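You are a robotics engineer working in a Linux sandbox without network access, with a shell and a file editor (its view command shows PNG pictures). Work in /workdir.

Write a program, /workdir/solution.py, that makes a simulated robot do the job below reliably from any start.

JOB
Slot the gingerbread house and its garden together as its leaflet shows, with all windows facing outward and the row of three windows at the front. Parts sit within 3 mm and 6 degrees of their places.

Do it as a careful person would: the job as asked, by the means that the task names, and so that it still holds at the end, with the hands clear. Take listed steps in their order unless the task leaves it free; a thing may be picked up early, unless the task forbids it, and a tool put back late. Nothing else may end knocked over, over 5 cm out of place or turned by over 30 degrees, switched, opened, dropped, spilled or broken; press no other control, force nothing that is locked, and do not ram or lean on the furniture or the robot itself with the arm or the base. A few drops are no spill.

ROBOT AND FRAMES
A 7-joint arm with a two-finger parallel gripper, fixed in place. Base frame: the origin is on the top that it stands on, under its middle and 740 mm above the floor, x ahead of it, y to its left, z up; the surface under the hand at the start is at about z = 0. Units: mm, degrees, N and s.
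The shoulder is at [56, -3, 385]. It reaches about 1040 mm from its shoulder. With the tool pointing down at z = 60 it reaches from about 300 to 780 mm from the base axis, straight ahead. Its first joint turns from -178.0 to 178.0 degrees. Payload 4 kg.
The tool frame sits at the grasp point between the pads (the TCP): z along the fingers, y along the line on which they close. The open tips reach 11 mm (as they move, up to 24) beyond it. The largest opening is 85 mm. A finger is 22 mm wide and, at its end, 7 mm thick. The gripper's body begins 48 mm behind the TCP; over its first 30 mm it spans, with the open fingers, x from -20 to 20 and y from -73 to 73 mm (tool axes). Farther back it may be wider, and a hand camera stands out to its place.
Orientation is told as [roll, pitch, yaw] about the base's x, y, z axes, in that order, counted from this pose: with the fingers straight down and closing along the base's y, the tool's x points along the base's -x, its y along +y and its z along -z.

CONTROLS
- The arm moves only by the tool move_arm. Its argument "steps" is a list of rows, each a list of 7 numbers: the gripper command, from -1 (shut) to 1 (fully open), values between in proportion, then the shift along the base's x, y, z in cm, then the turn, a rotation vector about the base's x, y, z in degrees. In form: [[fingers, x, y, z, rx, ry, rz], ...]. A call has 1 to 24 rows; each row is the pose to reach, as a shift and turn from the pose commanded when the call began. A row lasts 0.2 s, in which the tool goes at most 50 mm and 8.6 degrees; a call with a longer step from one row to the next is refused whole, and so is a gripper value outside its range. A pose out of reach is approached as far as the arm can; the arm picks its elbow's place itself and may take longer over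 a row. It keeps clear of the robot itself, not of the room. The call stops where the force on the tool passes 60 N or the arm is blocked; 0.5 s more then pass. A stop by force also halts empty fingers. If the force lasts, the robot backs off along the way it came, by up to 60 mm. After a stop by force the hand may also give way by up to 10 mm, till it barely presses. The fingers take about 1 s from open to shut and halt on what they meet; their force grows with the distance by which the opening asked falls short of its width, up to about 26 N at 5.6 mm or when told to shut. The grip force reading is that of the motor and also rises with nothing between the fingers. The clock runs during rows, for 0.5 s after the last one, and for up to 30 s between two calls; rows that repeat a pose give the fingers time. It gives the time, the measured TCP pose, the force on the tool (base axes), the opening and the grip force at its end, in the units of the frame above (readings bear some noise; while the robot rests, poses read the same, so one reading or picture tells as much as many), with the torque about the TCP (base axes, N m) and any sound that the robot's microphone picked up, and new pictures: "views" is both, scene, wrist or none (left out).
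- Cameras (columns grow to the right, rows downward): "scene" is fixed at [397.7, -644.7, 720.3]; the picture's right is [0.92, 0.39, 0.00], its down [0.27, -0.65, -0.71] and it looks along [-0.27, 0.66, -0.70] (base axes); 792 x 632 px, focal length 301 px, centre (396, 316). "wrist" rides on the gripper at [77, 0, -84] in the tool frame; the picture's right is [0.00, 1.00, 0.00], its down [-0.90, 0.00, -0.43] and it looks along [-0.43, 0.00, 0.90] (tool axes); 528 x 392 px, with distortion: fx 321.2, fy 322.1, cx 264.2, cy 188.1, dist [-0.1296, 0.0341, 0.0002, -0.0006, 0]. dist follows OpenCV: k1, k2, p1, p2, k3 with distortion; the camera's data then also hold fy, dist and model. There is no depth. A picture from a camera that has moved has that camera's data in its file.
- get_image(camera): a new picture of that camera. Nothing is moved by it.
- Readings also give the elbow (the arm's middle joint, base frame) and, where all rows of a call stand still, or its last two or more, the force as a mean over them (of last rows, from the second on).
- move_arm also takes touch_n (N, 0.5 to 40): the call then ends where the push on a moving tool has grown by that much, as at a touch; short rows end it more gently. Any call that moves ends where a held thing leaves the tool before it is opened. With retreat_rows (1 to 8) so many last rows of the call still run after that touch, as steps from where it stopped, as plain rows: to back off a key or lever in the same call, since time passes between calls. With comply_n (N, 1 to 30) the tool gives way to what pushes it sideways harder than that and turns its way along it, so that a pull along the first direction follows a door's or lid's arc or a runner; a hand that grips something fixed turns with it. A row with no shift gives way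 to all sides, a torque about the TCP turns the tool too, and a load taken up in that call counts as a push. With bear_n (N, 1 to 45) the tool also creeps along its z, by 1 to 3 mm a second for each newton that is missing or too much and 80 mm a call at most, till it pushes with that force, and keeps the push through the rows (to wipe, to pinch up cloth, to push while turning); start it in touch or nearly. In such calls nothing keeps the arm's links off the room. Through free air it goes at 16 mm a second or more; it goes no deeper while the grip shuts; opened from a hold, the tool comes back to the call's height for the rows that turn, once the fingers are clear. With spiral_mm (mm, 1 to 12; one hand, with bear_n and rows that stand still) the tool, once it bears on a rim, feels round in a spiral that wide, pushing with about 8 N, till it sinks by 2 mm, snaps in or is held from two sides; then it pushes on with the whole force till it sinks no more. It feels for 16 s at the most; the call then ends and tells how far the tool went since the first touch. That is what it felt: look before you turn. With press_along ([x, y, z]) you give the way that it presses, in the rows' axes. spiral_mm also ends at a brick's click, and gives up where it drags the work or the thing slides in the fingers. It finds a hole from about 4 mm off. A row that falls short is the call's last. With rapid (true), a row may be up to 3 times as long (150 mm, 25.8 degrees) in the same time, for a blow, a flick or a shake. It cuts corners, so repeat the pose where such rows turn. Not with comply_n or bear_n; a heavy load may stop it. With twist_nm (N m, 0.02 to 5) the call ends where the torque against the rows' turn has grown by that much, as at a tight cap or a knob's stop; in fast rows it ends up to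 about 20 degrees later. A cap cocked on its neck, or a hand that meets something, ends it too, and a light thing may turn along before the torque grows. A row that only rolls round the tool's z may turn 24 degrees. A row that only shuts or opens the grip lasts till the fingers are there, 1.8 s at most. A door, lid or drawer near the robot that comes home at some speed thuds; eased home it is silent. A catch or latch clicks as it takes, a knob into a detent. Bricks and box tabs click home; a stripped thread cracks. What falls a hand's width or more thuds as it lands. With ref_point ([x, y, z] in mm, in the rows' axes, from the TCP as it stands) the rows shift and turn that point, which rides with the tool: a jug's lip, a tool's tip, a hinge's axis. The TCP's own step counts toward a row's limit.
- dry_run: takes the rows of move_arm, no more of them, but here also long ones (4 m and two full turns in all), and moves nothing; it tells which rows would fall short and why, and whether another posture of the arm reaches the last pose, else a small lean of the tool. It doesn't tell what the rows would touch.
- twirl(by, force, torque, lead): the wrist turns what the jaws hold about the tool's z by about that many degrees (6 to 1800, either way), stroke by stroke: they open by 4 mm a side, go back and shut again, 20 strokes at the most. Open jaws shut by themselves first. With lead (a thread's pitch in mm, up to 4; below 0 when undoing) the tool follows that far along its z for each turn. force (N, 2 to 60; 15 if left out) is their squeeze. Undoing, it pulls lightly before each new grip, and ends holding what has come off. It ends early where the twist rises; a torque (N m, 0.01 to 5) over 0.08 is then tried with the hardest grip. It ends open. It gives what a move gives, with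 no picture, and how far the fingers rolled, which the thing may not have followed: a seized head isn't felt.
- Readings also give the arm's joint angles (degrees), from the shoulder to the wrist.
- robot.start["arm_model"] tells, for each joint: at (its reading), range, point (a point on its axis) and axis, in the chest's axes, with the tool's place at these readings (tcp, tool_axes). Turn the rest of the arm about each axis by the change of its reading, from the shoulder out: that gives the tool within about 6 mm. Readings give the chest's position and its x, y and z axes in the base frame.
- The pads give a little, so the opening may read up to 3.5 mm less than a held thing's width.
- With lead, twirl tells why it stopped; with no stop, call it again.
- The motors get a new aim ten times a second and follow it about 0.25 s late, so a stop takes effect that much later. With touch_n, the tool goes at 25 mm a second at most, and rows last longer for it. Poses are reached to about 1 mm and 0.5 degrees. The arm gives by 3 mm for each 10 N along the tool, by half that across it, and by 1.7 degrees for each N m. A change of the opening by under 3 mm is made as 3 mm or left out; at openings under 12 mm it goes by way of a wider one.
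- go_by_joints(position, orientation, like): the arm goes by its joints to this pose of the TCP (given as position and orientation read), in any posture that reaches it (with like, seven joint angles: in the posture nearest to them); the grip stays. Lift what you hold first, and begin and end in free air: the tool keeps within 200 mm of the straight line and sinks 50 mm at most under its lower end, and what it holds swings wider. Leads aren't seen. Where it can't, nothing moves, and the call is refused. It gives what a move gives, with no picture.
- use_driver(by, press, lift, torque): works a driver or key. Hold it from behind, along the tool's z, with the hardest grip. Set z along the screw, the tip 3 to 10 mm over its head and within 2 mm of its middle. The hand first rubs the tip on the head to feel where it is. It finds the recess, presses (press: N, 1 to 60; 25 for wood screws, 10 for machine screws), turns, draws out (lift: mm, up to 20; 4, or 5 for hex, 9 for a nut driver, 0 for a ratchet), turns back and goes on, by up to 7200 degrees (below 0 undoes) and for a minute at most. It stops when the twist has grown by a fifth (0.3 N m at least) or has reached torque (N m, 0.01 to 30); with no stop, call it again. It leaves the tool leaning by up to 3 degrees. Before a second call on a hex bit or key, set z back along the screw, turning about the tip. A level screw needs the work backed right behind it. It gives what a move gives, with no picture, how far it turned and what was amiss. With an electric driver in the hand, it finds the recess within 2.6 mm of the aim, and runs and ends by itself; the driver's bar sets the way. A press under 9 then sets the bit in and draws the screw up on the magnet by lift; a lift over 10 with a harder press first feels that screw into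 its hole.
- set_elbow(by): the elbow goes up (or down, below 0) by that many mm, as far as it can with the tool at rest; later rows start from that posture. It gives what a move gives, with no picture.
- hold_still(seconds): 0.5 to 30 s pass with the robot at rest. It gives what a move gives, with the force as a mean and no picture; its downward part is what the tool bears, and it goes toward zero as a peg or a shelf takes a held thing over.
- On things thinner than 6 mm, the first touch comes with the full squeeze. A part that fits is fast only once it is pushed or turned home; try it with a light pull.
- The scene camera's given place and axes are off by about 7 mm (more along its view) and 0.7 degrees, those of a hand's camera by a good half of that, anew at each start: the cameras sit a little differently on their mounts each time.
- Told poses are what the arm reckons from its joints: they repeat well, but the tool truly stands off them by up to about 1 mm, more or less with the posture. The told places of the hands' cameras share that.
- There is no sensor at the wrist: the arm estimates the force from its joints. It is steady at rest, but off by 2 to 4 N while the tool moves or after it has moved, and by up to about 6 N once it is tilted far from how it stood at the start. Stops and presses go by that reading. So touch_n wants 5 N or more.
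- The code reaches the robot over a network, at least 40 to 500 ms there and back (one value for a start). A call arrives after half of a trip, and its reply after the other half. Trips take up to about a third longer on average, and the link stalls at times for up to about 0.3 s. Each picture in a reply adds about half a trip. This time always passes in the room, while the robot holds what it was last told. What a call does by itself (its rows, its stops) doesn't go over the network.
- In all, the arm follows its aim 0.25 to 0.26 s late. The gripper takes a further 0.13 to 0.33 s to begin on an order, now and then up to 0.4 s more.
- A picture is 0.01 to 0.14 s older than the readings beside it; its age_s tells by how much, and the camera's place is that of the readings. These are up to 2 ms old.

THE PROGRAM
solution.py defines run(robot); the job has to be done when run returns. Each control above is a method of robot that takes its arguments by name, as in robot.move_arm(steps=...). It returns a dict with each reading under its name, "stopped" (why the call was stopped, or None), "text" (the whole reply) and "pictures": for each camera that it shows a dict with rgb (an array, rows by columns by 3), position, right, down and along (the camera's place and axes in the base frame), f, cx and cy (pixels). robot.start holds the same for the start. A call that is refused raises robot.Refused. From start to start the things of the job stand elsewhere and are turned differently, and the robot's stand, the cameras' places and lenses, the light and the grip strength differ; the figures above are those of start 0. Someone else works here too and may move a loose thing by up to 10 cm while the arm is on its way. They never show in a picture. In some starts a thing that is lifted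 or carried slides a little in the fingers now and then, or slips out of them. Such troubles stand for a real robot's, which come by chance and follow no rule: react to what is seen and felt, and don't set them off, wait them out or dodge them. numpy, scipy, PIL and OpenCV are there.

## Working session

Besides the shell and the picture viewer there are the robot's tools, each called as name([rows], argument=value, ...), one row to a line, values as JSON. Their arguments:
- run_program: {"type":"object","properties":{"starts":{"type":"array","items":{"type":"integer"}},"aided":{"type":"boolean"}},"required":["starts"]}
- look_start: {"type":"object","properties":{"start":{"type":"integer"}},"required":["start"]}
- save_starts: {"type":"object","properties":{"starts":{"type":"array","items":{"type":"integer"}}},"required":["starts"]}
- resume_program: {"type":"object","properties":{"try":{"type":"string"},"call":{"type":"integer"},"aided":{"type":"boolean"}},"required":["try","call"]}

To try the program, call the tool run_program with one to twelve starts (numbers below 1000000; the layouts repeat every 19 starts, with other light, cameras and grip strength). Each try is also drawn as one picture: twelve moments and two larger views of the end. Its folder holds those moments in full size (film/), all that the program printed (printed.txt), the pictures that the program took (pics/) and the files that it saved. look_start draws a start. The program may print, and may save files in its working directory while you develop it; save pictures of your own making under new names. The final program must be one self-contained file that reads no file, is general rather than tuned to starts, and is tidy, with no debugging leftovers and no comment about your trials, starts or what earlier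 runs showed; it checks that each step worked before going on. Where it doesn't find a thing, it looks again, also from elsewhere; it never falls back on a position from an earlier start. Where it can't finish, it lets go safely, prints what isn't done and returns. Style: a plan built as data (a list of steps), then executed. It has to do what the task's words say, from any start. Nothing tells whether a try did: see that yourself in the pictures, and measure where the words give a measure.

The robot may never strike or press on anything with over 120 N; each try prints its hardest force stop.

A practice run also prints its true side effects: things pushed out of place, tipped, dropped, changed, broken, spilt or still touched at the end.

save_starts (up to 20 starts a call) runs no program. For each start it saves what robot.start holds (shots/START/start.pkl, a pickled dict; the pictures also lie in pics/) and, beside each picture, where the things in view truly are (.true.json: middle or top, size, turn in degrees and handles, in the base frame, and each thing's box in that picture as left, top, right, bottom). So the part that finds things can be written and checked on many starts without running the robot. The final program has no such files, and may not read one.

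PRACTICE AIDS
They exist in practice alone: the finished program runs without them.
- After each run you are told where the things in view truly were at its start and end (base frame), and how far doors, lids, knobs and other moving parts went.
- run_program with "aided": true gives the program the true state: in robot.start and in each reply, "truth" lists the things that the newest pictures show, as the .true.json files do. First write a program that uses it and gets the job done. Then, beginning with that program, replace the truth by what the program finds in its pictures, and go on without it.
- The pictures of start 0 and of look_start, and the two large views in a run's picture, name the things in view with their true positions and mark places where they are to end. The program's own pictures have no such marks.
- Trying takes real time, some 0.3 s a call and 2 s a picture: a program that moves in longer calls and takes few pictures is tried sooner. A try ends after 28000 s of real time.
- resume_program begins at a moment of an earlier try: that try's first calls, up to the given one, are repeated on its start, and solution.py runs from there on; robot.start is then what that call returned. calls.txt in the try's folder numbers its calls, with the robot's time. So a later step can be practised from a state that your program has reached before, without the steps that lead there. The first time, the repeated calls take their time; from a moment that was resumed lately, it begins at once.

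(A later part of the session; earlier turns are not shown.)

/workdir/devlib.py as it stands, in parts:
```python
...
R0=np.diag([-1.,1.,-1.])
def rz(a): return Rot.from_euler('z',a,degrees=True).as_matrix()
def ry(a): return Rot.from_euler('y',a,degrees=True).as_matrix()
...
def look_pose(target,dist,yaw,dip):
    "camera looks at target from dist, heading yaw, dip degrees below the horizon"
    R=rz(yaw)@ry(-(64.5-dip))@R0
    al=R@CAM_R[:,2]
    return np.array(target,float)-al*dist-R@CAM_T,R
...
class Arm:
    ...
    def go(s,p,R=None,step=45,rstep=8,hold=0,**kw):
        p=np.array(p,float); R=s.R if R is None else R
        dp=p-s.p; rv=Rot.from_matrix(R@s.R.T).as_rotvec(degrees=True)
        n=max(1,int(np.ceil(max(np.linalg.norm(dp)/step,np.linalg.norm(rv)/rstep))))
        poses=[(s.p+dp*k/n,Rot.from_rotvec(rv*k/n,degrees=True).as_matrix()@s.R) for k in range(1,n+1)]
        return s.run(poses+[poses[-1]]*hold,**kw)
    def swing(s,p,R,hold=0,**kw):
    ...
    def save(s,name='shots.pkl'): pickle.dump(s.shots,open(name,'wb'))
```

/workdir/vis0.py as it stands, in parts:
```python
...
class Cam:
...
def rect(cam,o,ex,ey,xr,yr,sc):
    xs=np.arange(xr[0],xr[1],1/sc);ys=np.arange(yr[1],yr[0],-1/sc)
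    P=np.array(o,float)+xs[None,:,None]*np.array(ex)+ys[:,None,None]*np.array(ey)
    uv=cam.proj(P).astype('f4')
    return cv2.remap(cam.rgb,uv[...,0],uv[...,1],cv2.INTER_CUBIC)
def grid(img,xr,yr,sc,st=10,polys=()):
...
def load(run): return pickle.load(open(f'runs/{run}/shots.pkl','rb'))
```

View /workdir/tmp/m1.png

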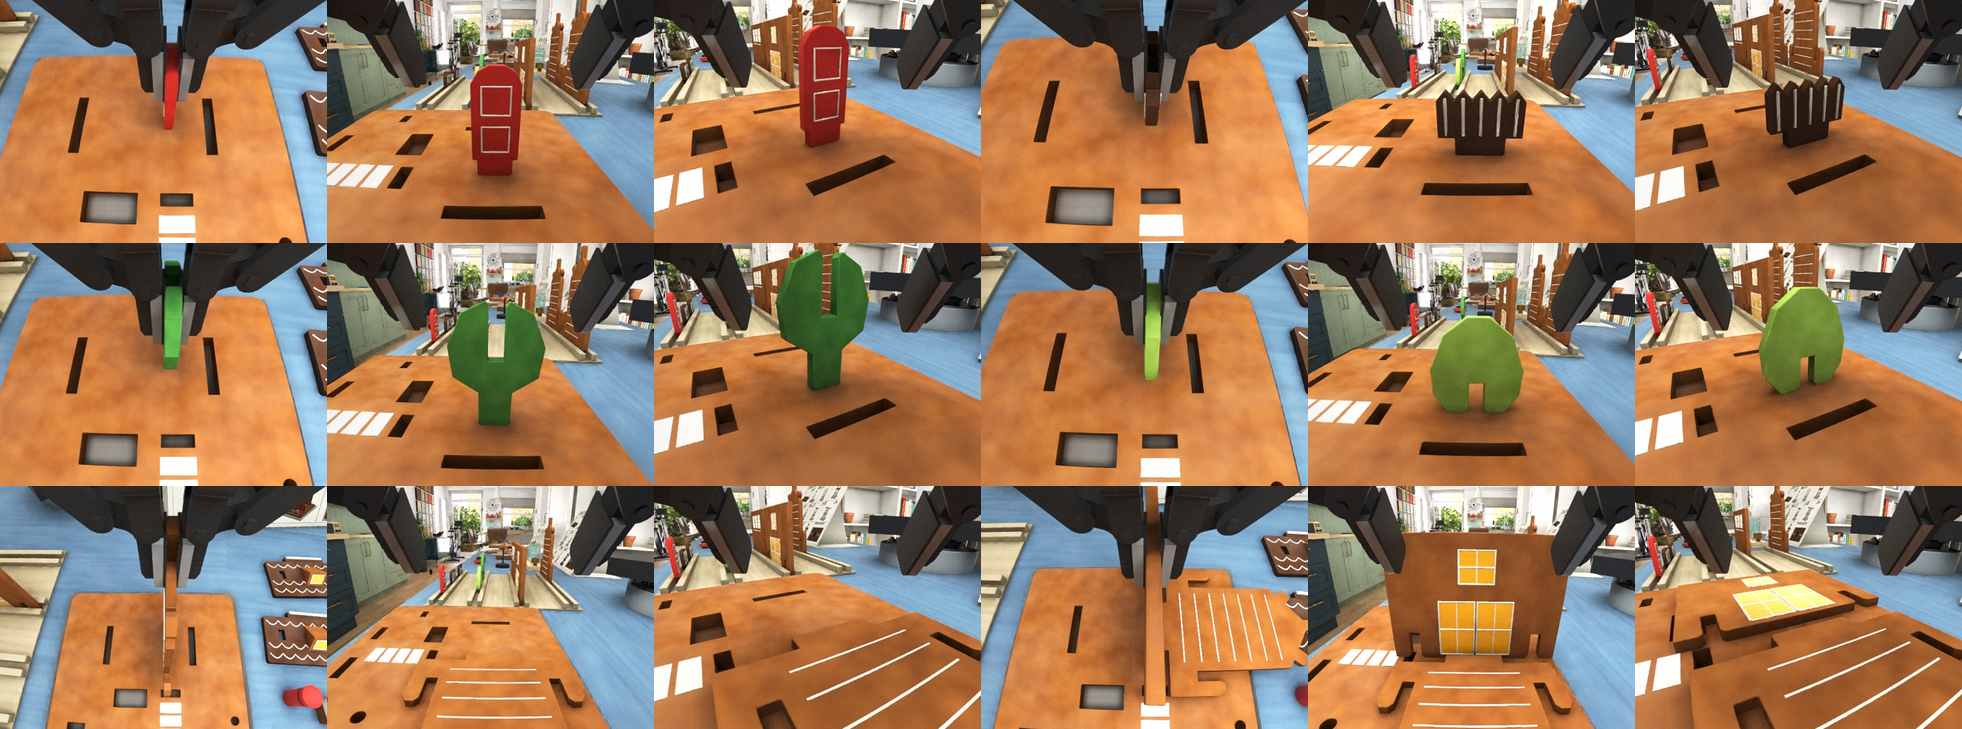

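```bash
cd /workdir; cat > tmp/ex4.py <<'E'
def run(robot):
    a=Arm(robot)
    B=np.array([452.45,-158.5,23.5]); RB=rz(49.17)
    def over(p,R,z=250,g=None):
        a.go([a.p[0],a.p[1],max(a.p[2],z)],quiet=True)
        a.swing([p[0],p[1],max(p[2],z)],R,quiet=True,g=g)
    def look(t,d,yaw,dip,z=None):
        p,R=look_pose(t,d,yaw,dip)
        if z: over(p,R,z,1)
        a.swing(p,R,views='wrist',hold=2,quiet=True)
    def grip(g):
        r=a.go(a.p,g=g,quiet=True,hold=0); r=a.go(a.p,hold=2,quiet=True); print('grip',g,r['width'],r['grasp_force'],r['wrist_force'],r['time_s'])
    G=np.array([499,-44,31.]);W=np.array([395,-162,32.])
    look(G,230,49,88,280);look(G-RB@[60,0,0],150,49,88);look(G+RB@[50,0,0],150,49,88)
    look(W+RB@[25,0,0],160,49,88)
    # 4: bay
    R=rz(200-90)@R0;p=np.array([714,140,45.]);over(p,R,200,1);a.go(p,views='wrist',hold=2);grip(-1)
    q=B+RB@[-60,-92,45];R2=rz(49+180)@R0;over(q,R2,200);a.go(q+[0,0,6],views='wrist',hold=2);a.go(q-[0,0,4],step=2,touch_n=6);grip(1)
    a.go(a.p+[0,0,80]);look(B+RB@[-60,-92,28],130,229,25);look(B+RB@[-60,-92,28],130,139,25,150)
    # 8: stack
    R=rz(143)@ry(-40)@R0;p=np.array([641,-13,24.]);over(p,R,200,0.2);a.go(p-R[:,2]*50);a.go(p,views='wrist',hold=2);grip(-1);a.go(p+[0,0,60])
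    q=B+RB@[40,-60,26];R2=rz(49)@ry(50)@R0;over(q,R2,200);a.go(q+[0,0,10],views='wrist',hold=2);a.go(q-[0,0,14],step=2,touch_n=6);grip(.2)
    a.go(a.p-a.R[:,2]*50);look(B+RB@[40,-60,14],125,229,25,150);look(B+RB@[40,-60,14],125,49,25,150);look(B+RB@[40,-60,14],130,139,85,150)
    # 13: lamp
    look([607,255,60],170,100,30,200);look([607,255,60],170,100,85,200)
    look([613,-34,25],125,140,25,200);look([691,23,15],125,100,28,200)
    a.save()
E
cat devlib.py tmp/ex4.py > solution.py; tail -3 runs/006_start1/calls.txt
```

```text
167 319.6 s move_arm
168 320.9 s move_arm
169 322.1 s move_arm
```

resume_program(try="006_start1", call=169)

```text
start 1: the program ran to its end; ended at 435 s after 58 calls; force stops 0; side effects: none; picture: runs/007_start1/film.png
truly, at the start (base frame, mm): gingerbread base middle [454.0, -160.0, 12.0], turned 49.0 degrees; gingerbread gable middle [39.0, -328.0, 95.0], turned 47.0 degrees; gingerbread gable middle [146.0, -215.0, 95.0], turned 47.0 degrees; gingerbread front wall middle [106.0, -395.0, 60.0], turned 47.0 degrees; gingerbread back wall middle [216.0, -279.0, 60.0], turned 47.0 degrees; gingerbread roof middle [573.0, 61.0, 14.0], turned 45.0 degrees; chimney stack middle [641.0, -13.0, 15.0], turned 53.0 degrees; wafer chimney pot middle [691.0, 23.0, 15.0], turned -28.0 degrees; biscuit railing middle [212.0, -523.0, 24.0], turned 47.0 degrees; gingerbread roof middle [507.0, 157.0, 14.0], turned 50.0 degrees; chimney stack middle [709.0, -71.0, 15.0], turned -143.0 degrees; wafer chimney pot middle [722.0, 66.0, 15.0], turned 48.0 degrees; biscuit railing middle [281.0, -450.0, 24.0], turned 47.0 degrees; iced biscuit door middle [350.0, -377.0, 39.0], turned 47.0 degrees; gingerbread bay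 window middle [714.0, 140.0, 28.0], turned -160.0 degrees; tree trunk biscuit middle [189.0, -438.0, 43.0], turned 47.0 degrees
truly, at the end (base frame, mm): gingerbread base middle [454.0, -160.0, 12.0], turned 49.0 degrees; gingerbread gable middle [38.0, -328.0, 95.0], turned 47.0 degrees; gingerbread gable middle [499.0, -44.0, 27.0], turned 139.0 degrees; gingerbread front wall middle [106.0, -395.0, 60.0], turned 47.0 degrees; gingerbread back wall middle [395.0, -162.0, 28.0], turned 139.0 degrees; gingerbread roof middle [573.0, 61.0, 14.0], turned 45.0 degrees; chimney stack middle [641.0, -13.0, 15.0], turned 53.0 degrees; wafer chimney pot middle [691.0, 23.0, 15.0], turned -28.0 degrees; biscuit railing middle [212.0, -522.0, 24.0], turned 47.0 degrees; gingerbread roof middle [507.0, 157.0, 14.0], turned 50.0 degrees; chimney stack middle [709.0, -71.0, 15.0], turned -143.0 degrees; wafer chimney pot middle [722.0, 66.0, 15.0], turned 48.0 degrees; biscuit railing middle [281.0, -451.0, 24.0], turned 47.0 degrees; iced biscuit door middle [350.0, -376.0, 39.0], turned 47.0 degrees; gingerbread bay window middle [483.0, -264.0, 52.0], turned -41.0 degrees; tree trunk biscuit middle [189.0, -438.0, 43.0], turned 47.0 degrees
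66.4, 56.8, 31.1] [-0.2, 1.2, -2.4] 32.8
STOP stopped in row 5: the force on the tool changed by as much as was asked; the commanded pose now lies on the row's line, as far along as the tool got []
at [ 482.9 -263.9   69.5] [   0.2    0.  -131. ] -> [482.9, -263.9, 69.5] [0.2, 0.0, -131.0] [-62.7, 67.9, -55.5, 94.8, 66.7, 56.3, 30.9] [0.1, 0.0, 0.6] 32.8
grip 1 85.2 0.1 [-0.2, 0.0, -0.1] 354.9
at [ 482.9 -263.9  149.5] [   0.2    0.  -131. ] -> [482.3, -264.5, 149.3] [0.2, 0.1, -131.1] [-64.9, 60.8, -61.3, 93.6, 59.2, 63.2, 35.3] [0.2, 0.3, -1.3] 85.2
STOP None ['out of reach, approached as far as the arm can: row 3 (row 3: joint 6 at its end (1 is at the shoulder); short by 25.0 mm and 1.0 degrees)']
STOP None ['out of reach, approached as far as the arm can: row 3 (row 3: joint 6 at its end (1 is at the shoulder); short by 11.0 mm and 0.0 degrees)']
at [ 598.1 -126.2  137.2] [ -0.4 -38.7 140.4] -> [598.1, -126.2, 137.2] [-0.4, -38.7, 140.4] [-21.8, 85.5, -16.7, 12.9, 1.3, 117.8, -24.5] [0.4, 0.4, 1.9] 51.2
STOP None ['out of reach, approached as far as the arm can: row 3 (row 3: joint 4, 6 at its end (1 is at the shoulder); short by 29.0 mm and 0.0 degrees)']
at [621.  -60.5  71.8] [ -0.6 -38.6 140.4] -> [621.0, -60.5, 71.8] [-0.6, -38.6, 140.4] [-14.9, 95.4, -17.3, 1.2, -0.7, 118.0, -28.8] [-0.6, 1.1, 2.0] 51.2
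grip -1 0.0 27.1 [-0.4, 1.1, 1.7] 372.8
STOP None ['out of reach, approached as far as the arm can: row 2 (row 2: joint 4, 6 at its end (1 is at the shoulder); short by 27.0 mm and 0.0 degrees)']
at [628.8 -35.8  78.5] [ -0.5 -38.2 140.4] -> [628.8, -35.8, 78.5] [-0.5, -38.2, 140.4] [-12.9, 94.3, -13.0, 2.1, -6.0, 117.2, -31.0] [-0.2, 0.8, 0.4] 0.0
STOP None ['out of reach, approached as far as the arm can: row 3 (row 3: joint 6 at its end (1 is at the shoulder); short by 21.0 mm and 0.0 degrees)']
at [ 524.  -167.5   59.5] [ 0. 50. 49.] -> [523.7, -168.0, 59.5] [-0.1, 50.0, 49.3] [12.1, 77.0, 24.7, 63.1, 13.0, 76.4, -136.1] [-1.6, -0.6, -0.5] 0.0
STOP stopped in row 9: the force on the tool changed by as much as was asked; the commanded pose now lies on the row's line, as far along as the tool got []
at [ 524.2 -167.3   47.6] [-0.1 50.  49.3] -> [524.2, -167.3, 47.6] [-0.1, 50.0, 49.3] [12.0, 78.3, 24.7, 62.3, 12.6, 76.0, -136.4] [0.8, -0.9, 1.2] 0.0
grip 0.2 51.6 0.1 [-0.6, -0.6, -1.8] 386.8
at [ 549.1 -138.2   79.7] [-0.1 50.  49.3] -> [548.6, -138.2, 79.9] [-0.2, 50.0, 48.8] [13.3, 77.4, 24.7, 55.8, 11.7, 84.0, -135.7] [-0.4, 0.6, -2.3] 51.6
```

```bash
cd /workdir; python3 -c "
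from vis0 import *
S=load('006_start1');RB=rz(49.17);he=np.load('tmp/he5.npy');B=np.array([452.45,-158.5,23.5])
o=Image.new('RGB',(1800,840))
x0=0
for k,w in enumerate((18,29,30,30)):
    c=Cam(S[5*k+3]['pictures']['wrist'],he);xr=(-w,w);yr=(-3,80)
    im=grid(rect(c,B+RB@[24,40,0],RB[:,1],[0,0,1],xr,yr,8.4),xr,yr,8.4,5);o.paste(Image.fromarray(im),(x0,0));x0+=im.shape[1]
o.crop((0,0,1800,700)).save('tmp/a.png')
S=load('007_start1');print(len(S))
o=Image.new('RGB',(1900,1000))
c=Cam(S[0]['pictures']['wrist'],he);xr=(-75,75);yr=(-95,95)
o.paste(Image.fromarray(grid(rect(c,[499,-44,31.5],-RB[:,1],RB[:,0],xr,yr,5.2),xr,yr,5.2)),(0,0))
c=Cam(S[3]['pictures']['wrist'],he);xr=(-80,80);yr=(-75,-15)
o.paste(Image.fromarray(grid(rect(c,[395,-162,31.5],RB[:,1],-RB[:,0],xr,yr,7),xr,yr,7,5)),(780,0))
c=Cam(S[1]['pictures']['wrist'],he);xr=(-75,75);yr=(-95,-15)
o.paste(Image.fromarray(grid(rect(c,[499,-44,31.5],-RB[:,1],RB[:,0],xr,yr,7),xr,yr,7,5)),(780,430))
o.save('tmp/b.png')
"
```

```text
17
```

View /workdir/tmp/a.png

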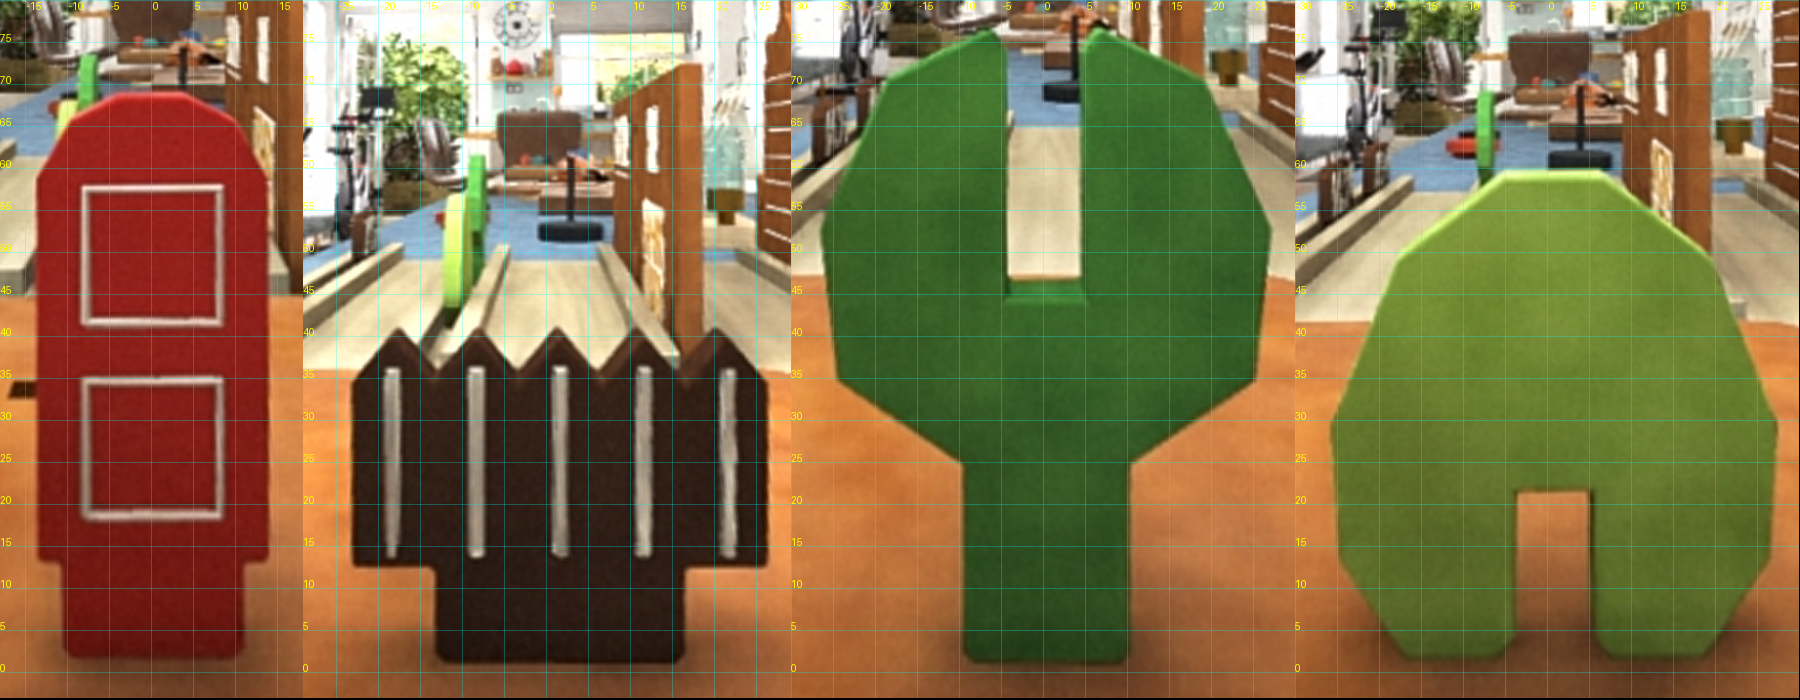

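View /workdir/tmp/b.png

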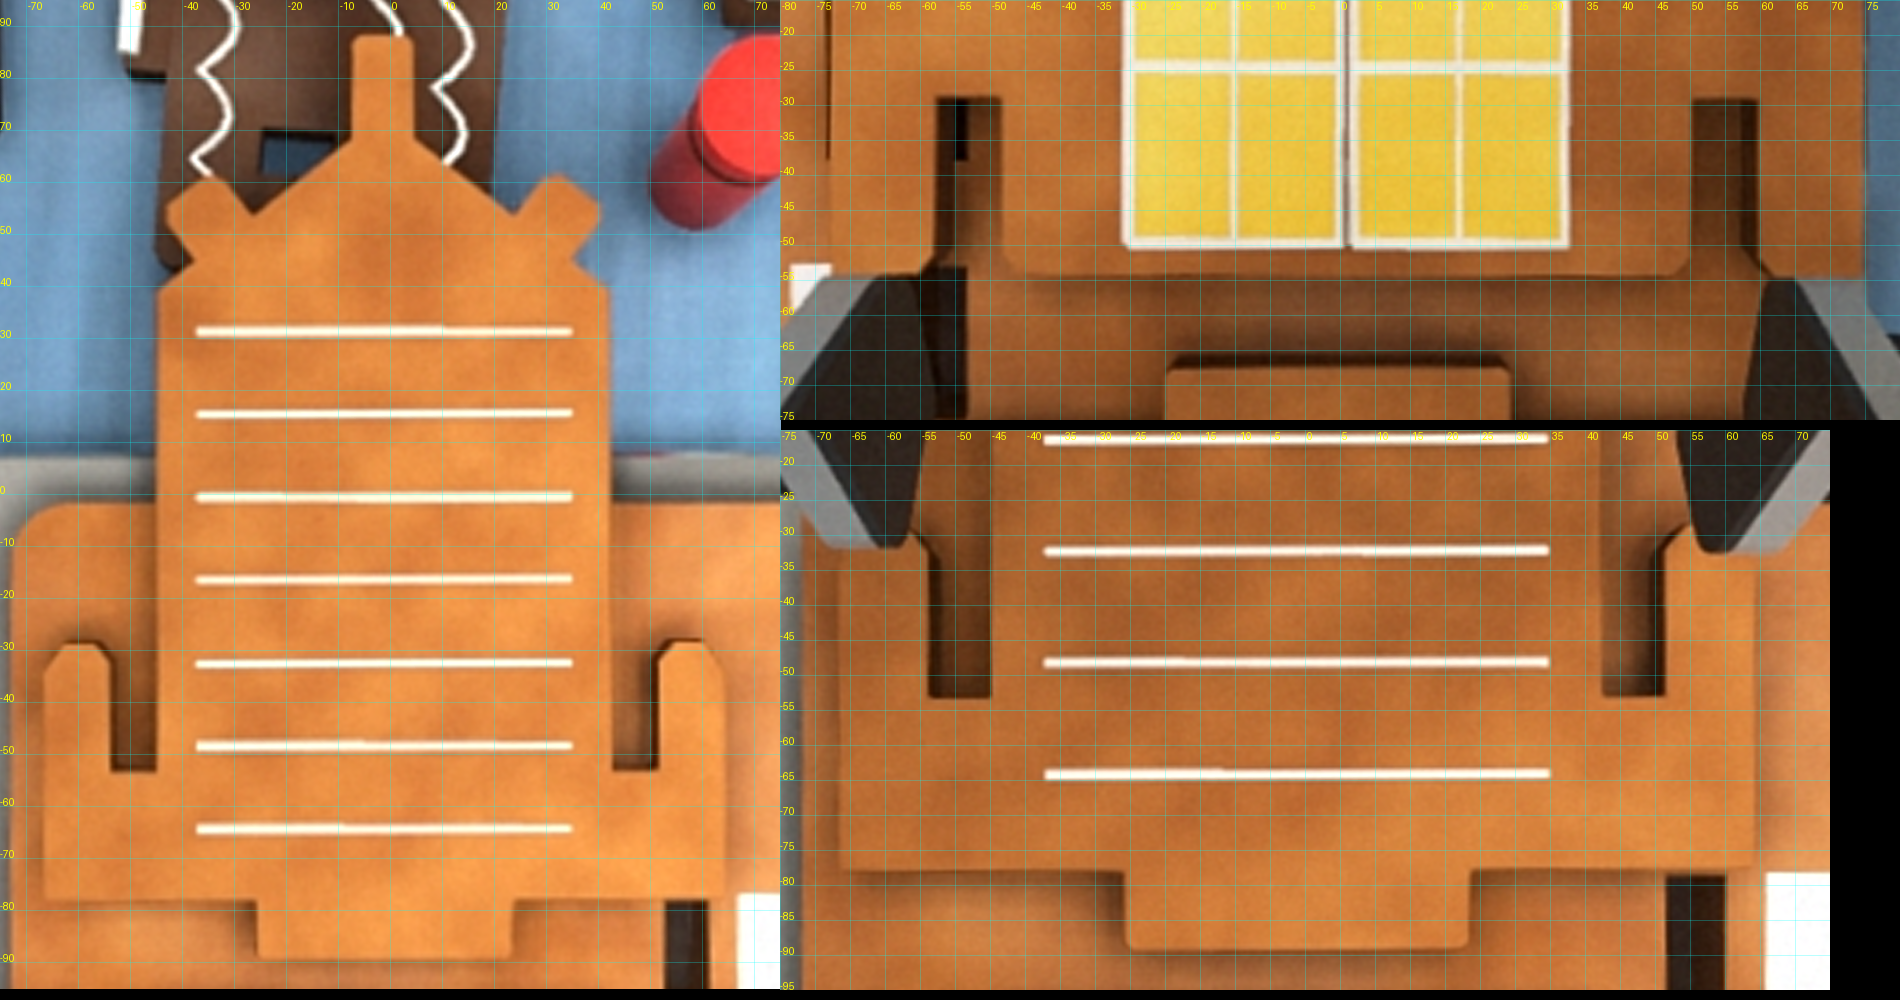

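```bash
cd /workdir
python3 -c "
from vis0 import *
S=load('005_start1');he=np.load('tmp/he5.npy');R=rz(45);T=load('007_start1')
o=Image.new('RGB',(1900,1060))
def put(s,org,ex,ey,xr,yr,sc,at,st=5):
    c=Cam(s['pictures']['wrist'],he);o.paste(Image.fromarray(grid(rect(c,org,ex,ey,xr,yr,sc),xr,yr,sc,st)),at)
put(S[25],[573,61,8.7],R[:,0],R[:,1],(-85,85),(-45,45),6.5,(0,0),10)
put(S[27],np.array([573,61,.7])+17*R[:,0],R[:,1],[0,0,1],(-45,45),(-5,35),8,(1110,0))
put(S[26],np.array([573,61,.7])-40*R[:,1],R[:,0],[0,0,1],(-85,5),(-10,20),8,(1110,330))
R=rz(53)
put(S[29],[641,-13,30],R[:,0],R[:,1],(-20,20),(-20,20),8,(0,600))
put(S[30],np.array([641,-13,.7])-12.5*R[:,1],R[:,0],[0,0,1],(-20,20),(-5,45),8,(330,600))
R=rz(49);
put(T[6],np.array([483,-264,23.7])+10*R[:,0],R[:,1],[0,0,1],(-25,25),(-3,62),7,(660,600))
R=rz(50)
put(T[15],[613,-34,.7],R[:,0],[0,0,1],(-20,20),(-8,57),7,(1020,600))
R=rz(10)
put(T[16],[691,23,.7],R[:,0],[0,0,1],(-12,12),(-8,40),9,(1310,600))
put(T[13],[607,255,.7],R[:,0],[0,0,1],(-30,30),(-5,115),3.8,(1540,600),10)
o.save('tmp/a.png')
"
```

```text
(no output)
```

View /workdir/tmp/a.png

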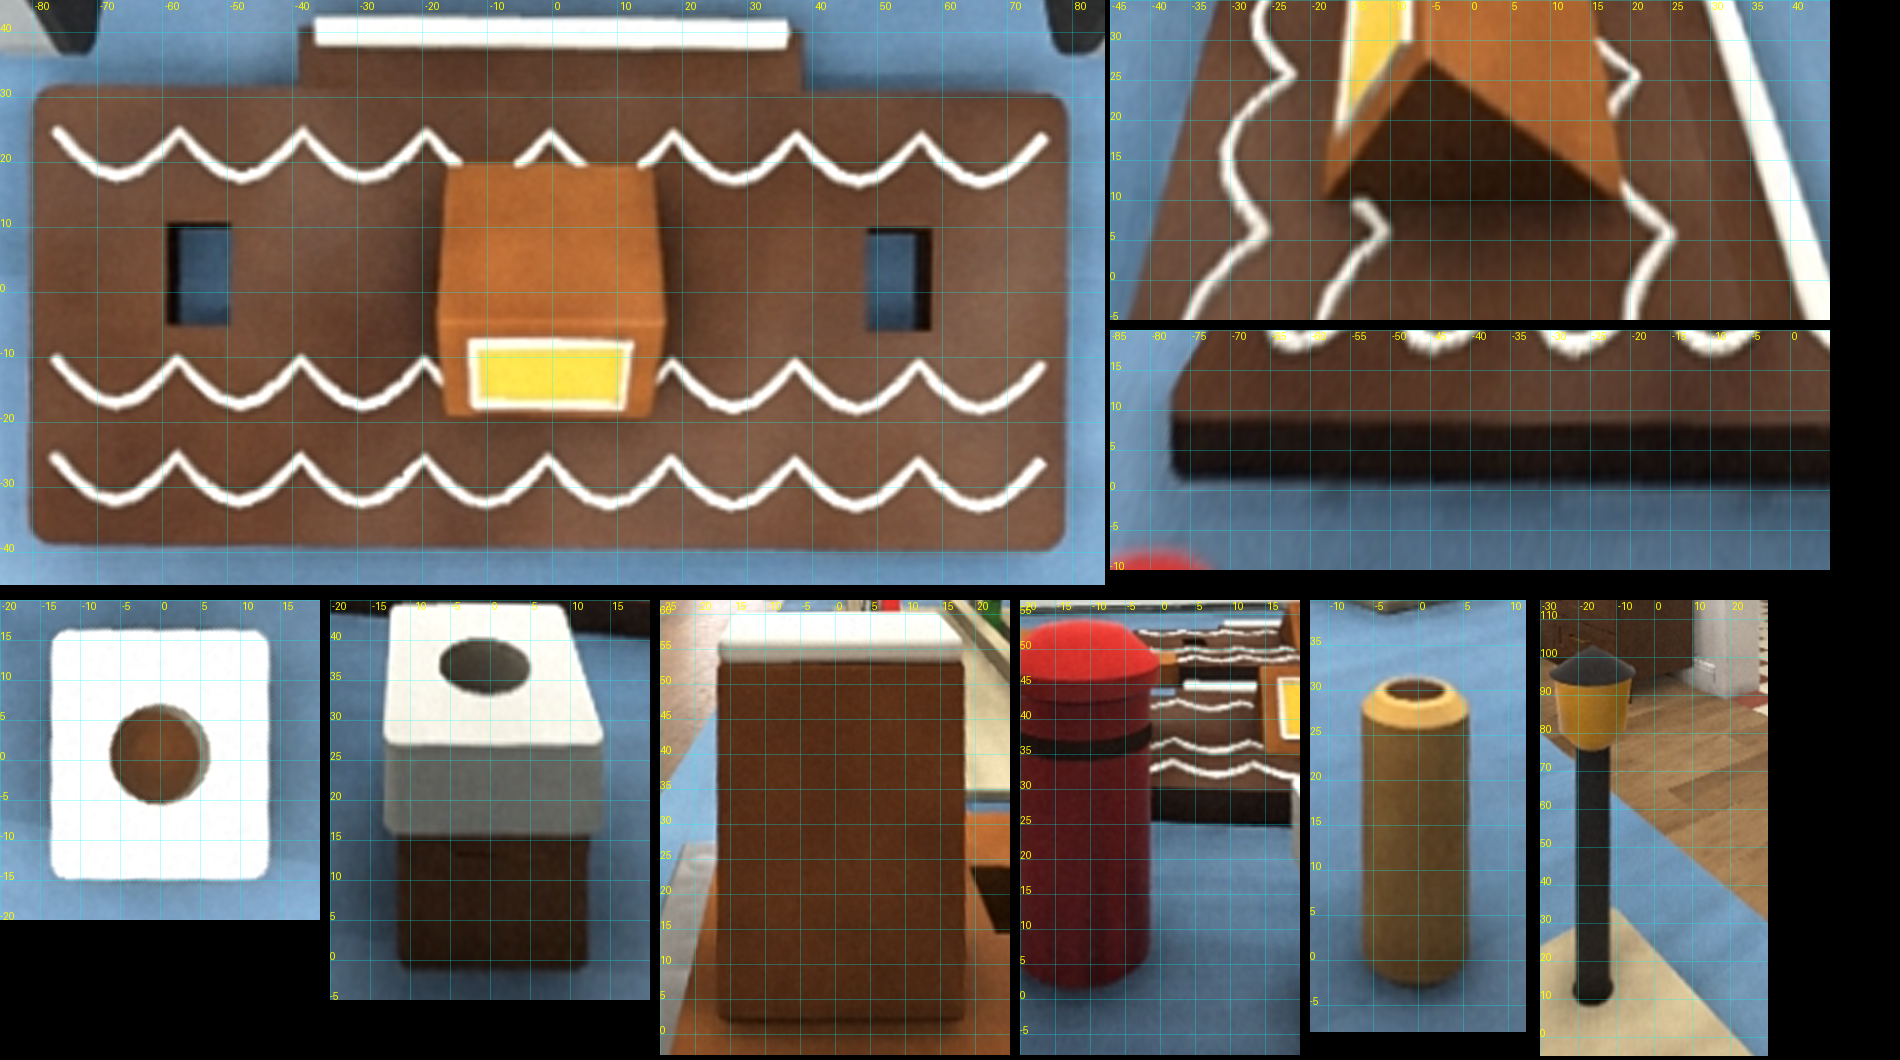

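```bash
cd /workdir; grep -E "^grip" runs/007_start1/printed.txt | head -2; python3 -c "
from vis0 import *
S=load('005_start1');he=np.load('tmp/he5.npy');R=rz(200);T=load('007_start1')
o=Image.new('RGB',(1900,470))
def put(s,org,ex,ey,xr,yr,sc,at,st=5):
    c=Cam(s['pictures']['wrist'],he);o.paste(Image.fromarray(grid(rect(c,org,ex,ey,xr,yr,sc),xr,yr,sc,st)),at)
put(S[33],[714,140,56.7],R[:,0],R[:,1],(-25,25),(-25,25),7,(0,0))
put(S[34],np.array([714,140,.7])+10*R[:,1],-R[:,0],[0,0,1],(-25,25),(-3,62),7,(350,0))
for k,i in enumerate((4,5,7)):
  im=Image.fromarray(T[i]['pictures']['wrist']['rgb']).rotate(180).crop((100,0,428,392)).resize((394,470));o.paste(im,(700+400*k,0))
o.save('tmp/a.png')
"
```

```text
grip -1 32.8 34.2 [0.5, 2.3, 1.2] 343.9
grip 1 85.2 0.1 [-0.2, 0.0, -0.1] 354.9
```

View /workdir/tmp/a.png

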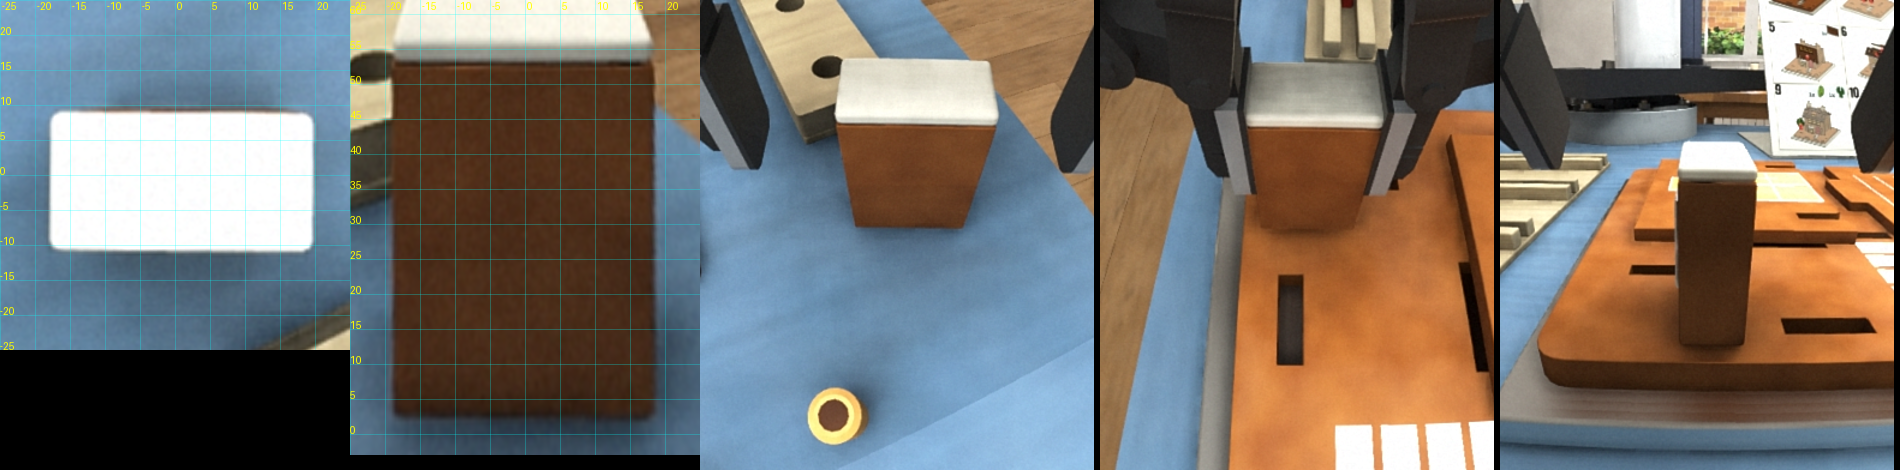

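```bash
cd /workdir
cat > tmp/ex5.py <<'E'
def run(robot):
    a=Arm(robot)
    a.go(a.p+[0,0,70])
    def over(p,R,z=250,g=None):
        a.go([a.p[0],a.p[1],max(a.p[2],z)],quiet=True)
        a.swing([p[0],p[1],max(p[2],z)],R,quiet=True,g=g)
    G=lambda w:w/85.2*2-1
    def grip(w,views=None):
        return a.go(a.p,g=G(w),quiet=True,hold=4,views=views)
    for name,p,yaw,W in (('bay',[714,140,50.],110,38),('stack',[641,-13,36.],143,27),('roof',[573,61,34.],135,32),('door',[350,-377,72.],47,8),('pot',[691,23,36.],100,12)):
        print(name,len(a.shots))
        R=rz(yaw)@R0;p=np.array(p);over(p,R,200 if name in('stack','roof') else 280,G(W+14));a.go(p,quiet=True)
        r=grip(W+14,'wrist');print([t['size'] for t in r['truth'] if name in t['name']])
        for d in (1,0,-.5,-1,-1.5,-2,-3,-4,-6):
            r=grip(W+d);w,f=r['width'],r['grasp_force']
            r=grip(W+14,'wrist');print(d,w,f,[t['size'] for t in r['truth'] if name in t['name']][0])
    a.save()
E
cat devlib.py tmp/ex5.py > solution.py
```

```text
(no output)
```

run_program(starts=[1], aided=true)

```text
start 1: the program ran to its end; ended at 228 s after 112 calls; force stops 0; side effects: gb pot0 broken; picture: runs/008_start1/film.png
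truly, at the start (base frame, mm): gingerbread base middle [454.0, -160.0, 12.0], turned 49.0 degrees; gingerbread gable middle [39.0, -328.0, 95.0], turned 47.0 degrees; gingerbread gable middle [146.0, -215.0, 95.0], turned 47.0 degrees; gingerbread front wall middle [106.0, -395.0, 60.0], turned 47.0 degrees; gingerbread back wall middle [216.0, -279.0, 60.0], turned 47.0 degrees; gingerbread roof middle [573.0, 61.0, 14.0], turned 45.0 degrees; chimney stack middle [641.0, -13.0, 15.0], turned 53.0 degrees; wafer chimney pot middle [691.0, 23.0, 15.0], turned -28.0 degrees; biscuit railing middle [212.0, -523.0, 24.0], turned 47.0 degrees; gingerbread roof middle [507.0, 157.0, 14.0], turned 50.0 degrees; chimney stack middle [709.0, -71.0, 15.0], turned -143.0 degrees; wafer chimney pot middle [722.0, 66.0, 15.0], turned 48.0 degrees; biscuit railing middle [281.0, -450.0, 24.0], turned 47.0 degrees; iced biscuit door middle [350.0, -377.0, 39.0], turned 47.0 degrees; gingerbread bay window middle [714.0, 140.0, 28.0], turned -160.0 degrees; tree trunk biscuit middle [189.0, -438.0, 43.0], turned 47.0 degrees
truly, at the end (base frame, mm): gingerbread base middle [454.0, -160.0, 12.0], turned 49.0 degrees; gingerbread gable middle [39.0, -328.0, 95.0], turned 47.0 degrees; gingerbread gable middle [146.0, -215.0, 95.0], turned 47.0 degrees; gingerbread front wall middle [106.0, -395.0, 60.0], turned 47.0 degrees; gingerbread back wall middle [216.0, -279.0, 60.0], turned 47.0 degrees; gingerbread roof middle [573.0, 60.0, 14.0], turned 45.0 degrees; chimney stack middle [641.0, -13.0, 15.0], turned 53.0 degrees; wafer chimney pot middle [691.0, 23.0, 15.0], turned -29.0 degrees; biscuit railing middle [212.0, -523.0, 24.0], turned 47.0 degrees; gingerbread roof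 middle [507.0, 157.0, 14.0], turned 50.0 degrees; chimney stack middle [709.0, -71.0, 15.0], turned -143.0 degrees; biscuit railing middle [281.0, -450.0, 24.0], turned 47.0 degrees; iced biscuit door middle [350.0, -377.0, 39.0], turned 47.0 degrees; gingerbread bay window middle [714.0, 140.0, 28.0], turned -160.0 degrees; tree trunk biscuit middle [189.0, -438.0, 43.0], turned 47.0 degrees; tree crown biscuit middle [264.0, -359.0, 34.0], turned 47.0 degrees
at [   7.  -459.7  346.9] [0. 0. 0.] -> [6.6, -459.2, 348.1] [-0.1, 0.0, 0.0] [-94.2, 23.5, 3.8, 87.6, -1.6, 68.9, -81.7] [0.4, 0.7, -0.8] 85.2
bay 0
[[38.0, 20.0, 56.0]]
1 39.3 0.0 [38.0, 20.0, 56.0]
0 38.4 0.1 [38.0, 20.0, 56.0]
-0.5 37.6 1.0 [38.0, 20.0, 56.0]
-1 37.2 2.0 [38.0, 20.0, 56.0]
-1.5 37.2 2.1 [38.0, 20.0, 56.0]
-2 36.8 5.2 [38.0, 20.0, 56.0]
-3 36.4 7.5 [38.0, 20.0, 56.0]
-4 36.0 10.2 [38.0, 20.0, 56.0]
-6 35.6 15.6 [38.0, 20.0, 56.0]
stack 10
[[27.0, 31.0, 29.0], [27.0, 31.0, 29.0]]
1 27.9 0.1 [27.0, 31.0, 29.0]
0 27.2 0.0 [27.0, 31.0, 29.0]
-0.5 26.4 1.5 [27.0, 31.0, 29.0]
-1 26.8 0.7 [27.0, 31.0, 29.0]
STOP stopped in row 5: the held thing left the tool; the commanded pose is now the measured one []
-1.5 26.4 1.1 [27.0, 31.0, 29.0]
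-2 25.2 0.2 [27.0, 31.0, 29.0]
-3 24.8 2.4 [27.0, 31.0, 29.0]
-4 24.4 4.5 [27.0, 31.0, 29.0]
-6 24.1 13.9 [27.0, 31.0, 29.0]
roof 20
[[160.0, 80.0, 27.0], [160.0, 80.0, 27.0]]
1 32.8 0.0 [160.0, 80.0, 27.0]
0 32.0 0.4 [160.0, 80.0, 27.0]
-0.5 32.0 0.0 [160.0, 80.0, 27.0]
-1 31.6 2.0 [160.0, 80.0, 27.0]
STOP stopped in row 5: the held thing left the tool; the commanded pose is now the measured one []
-1.5 40.4 0.0 [160.0, 80.0, 27.0]
-2 31.2 4.0 [160.0, 80.0, 27.0]
-3 30.8 8.7 [160.0, 80.0, 27.0]
-4 30.4 12.4 [160.0, 80.0, 27.0]
-6 30.0 17.8 [160.0, 80.0, 27.0]
door 30
[[28.0, 8.0, 68.0]]
1 9.2 0.0 [28.0, 8.0, 68.0]
0 8.1 0.2 [28.0, 8.0, 68.0]
-0.5 8.5 0.1 [28.0, 8.0, 68.0]
-1 8.1 3.2 [28.0, 8.0, 68.0]
-1.5 7.5 23.6 [28.0, 8.0, 68.0]
-2 7.5 6.3 [28.0, 8.0, 68.0]
-3 7.2 25.9 [28.0, 8.0, 68.0]
-4 7.2 27.0 [28.0, 8.0, 68.0]
-6 7.2 27.3 [28.0, 8.0, 68.0]
pot 40
[[12.0, 12.0, 30.0], [12.0, 12.0, 30.0]]
1 13.3 0.1 [12.0, 12.0, 30.0]
0 12.0 0.0 [12.0, 12.0, 30.0]
-0.5 12.0 1.1 [12.0, 12.0, 30.0]
-1 11.6 2.5 [12.0, 12.0, 30.0]
STOP stopped in row 5: the held thing left the tool; the commanded pose is now the measured one []
-1.5 20.0 0.2 [12.0, 12.0, 30.0]
-2 9.6 0.1 [12.0, 12.0, 30.0]
-3 9.2 0.5 [12.0, 12.0, 30.0]
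-4 8.8 17.3 [12.0, 12.0, 30.0]
-6 7.5 22.5 [12.0, 12.0, 30.0]
```

```bash
cd /workdir
python3 -c "
from vis0 import *
from scipy.ndimage import gaussian_filter1d as gf
S=load('008_start1');he=np.load('tmp/he5.npy')
o=Image.new('RGB',(1900,950))
for k in range(5):
  for j in range(10):
    im=Image.fromarray(S[10*k+j]['pictures']['wrist']['rgb']).rotate(180).crop((170,50,360,240));o.paste(im,(190*j,190*k))
o.save('tmp/a.png')
"
```

```text
(no output)
```

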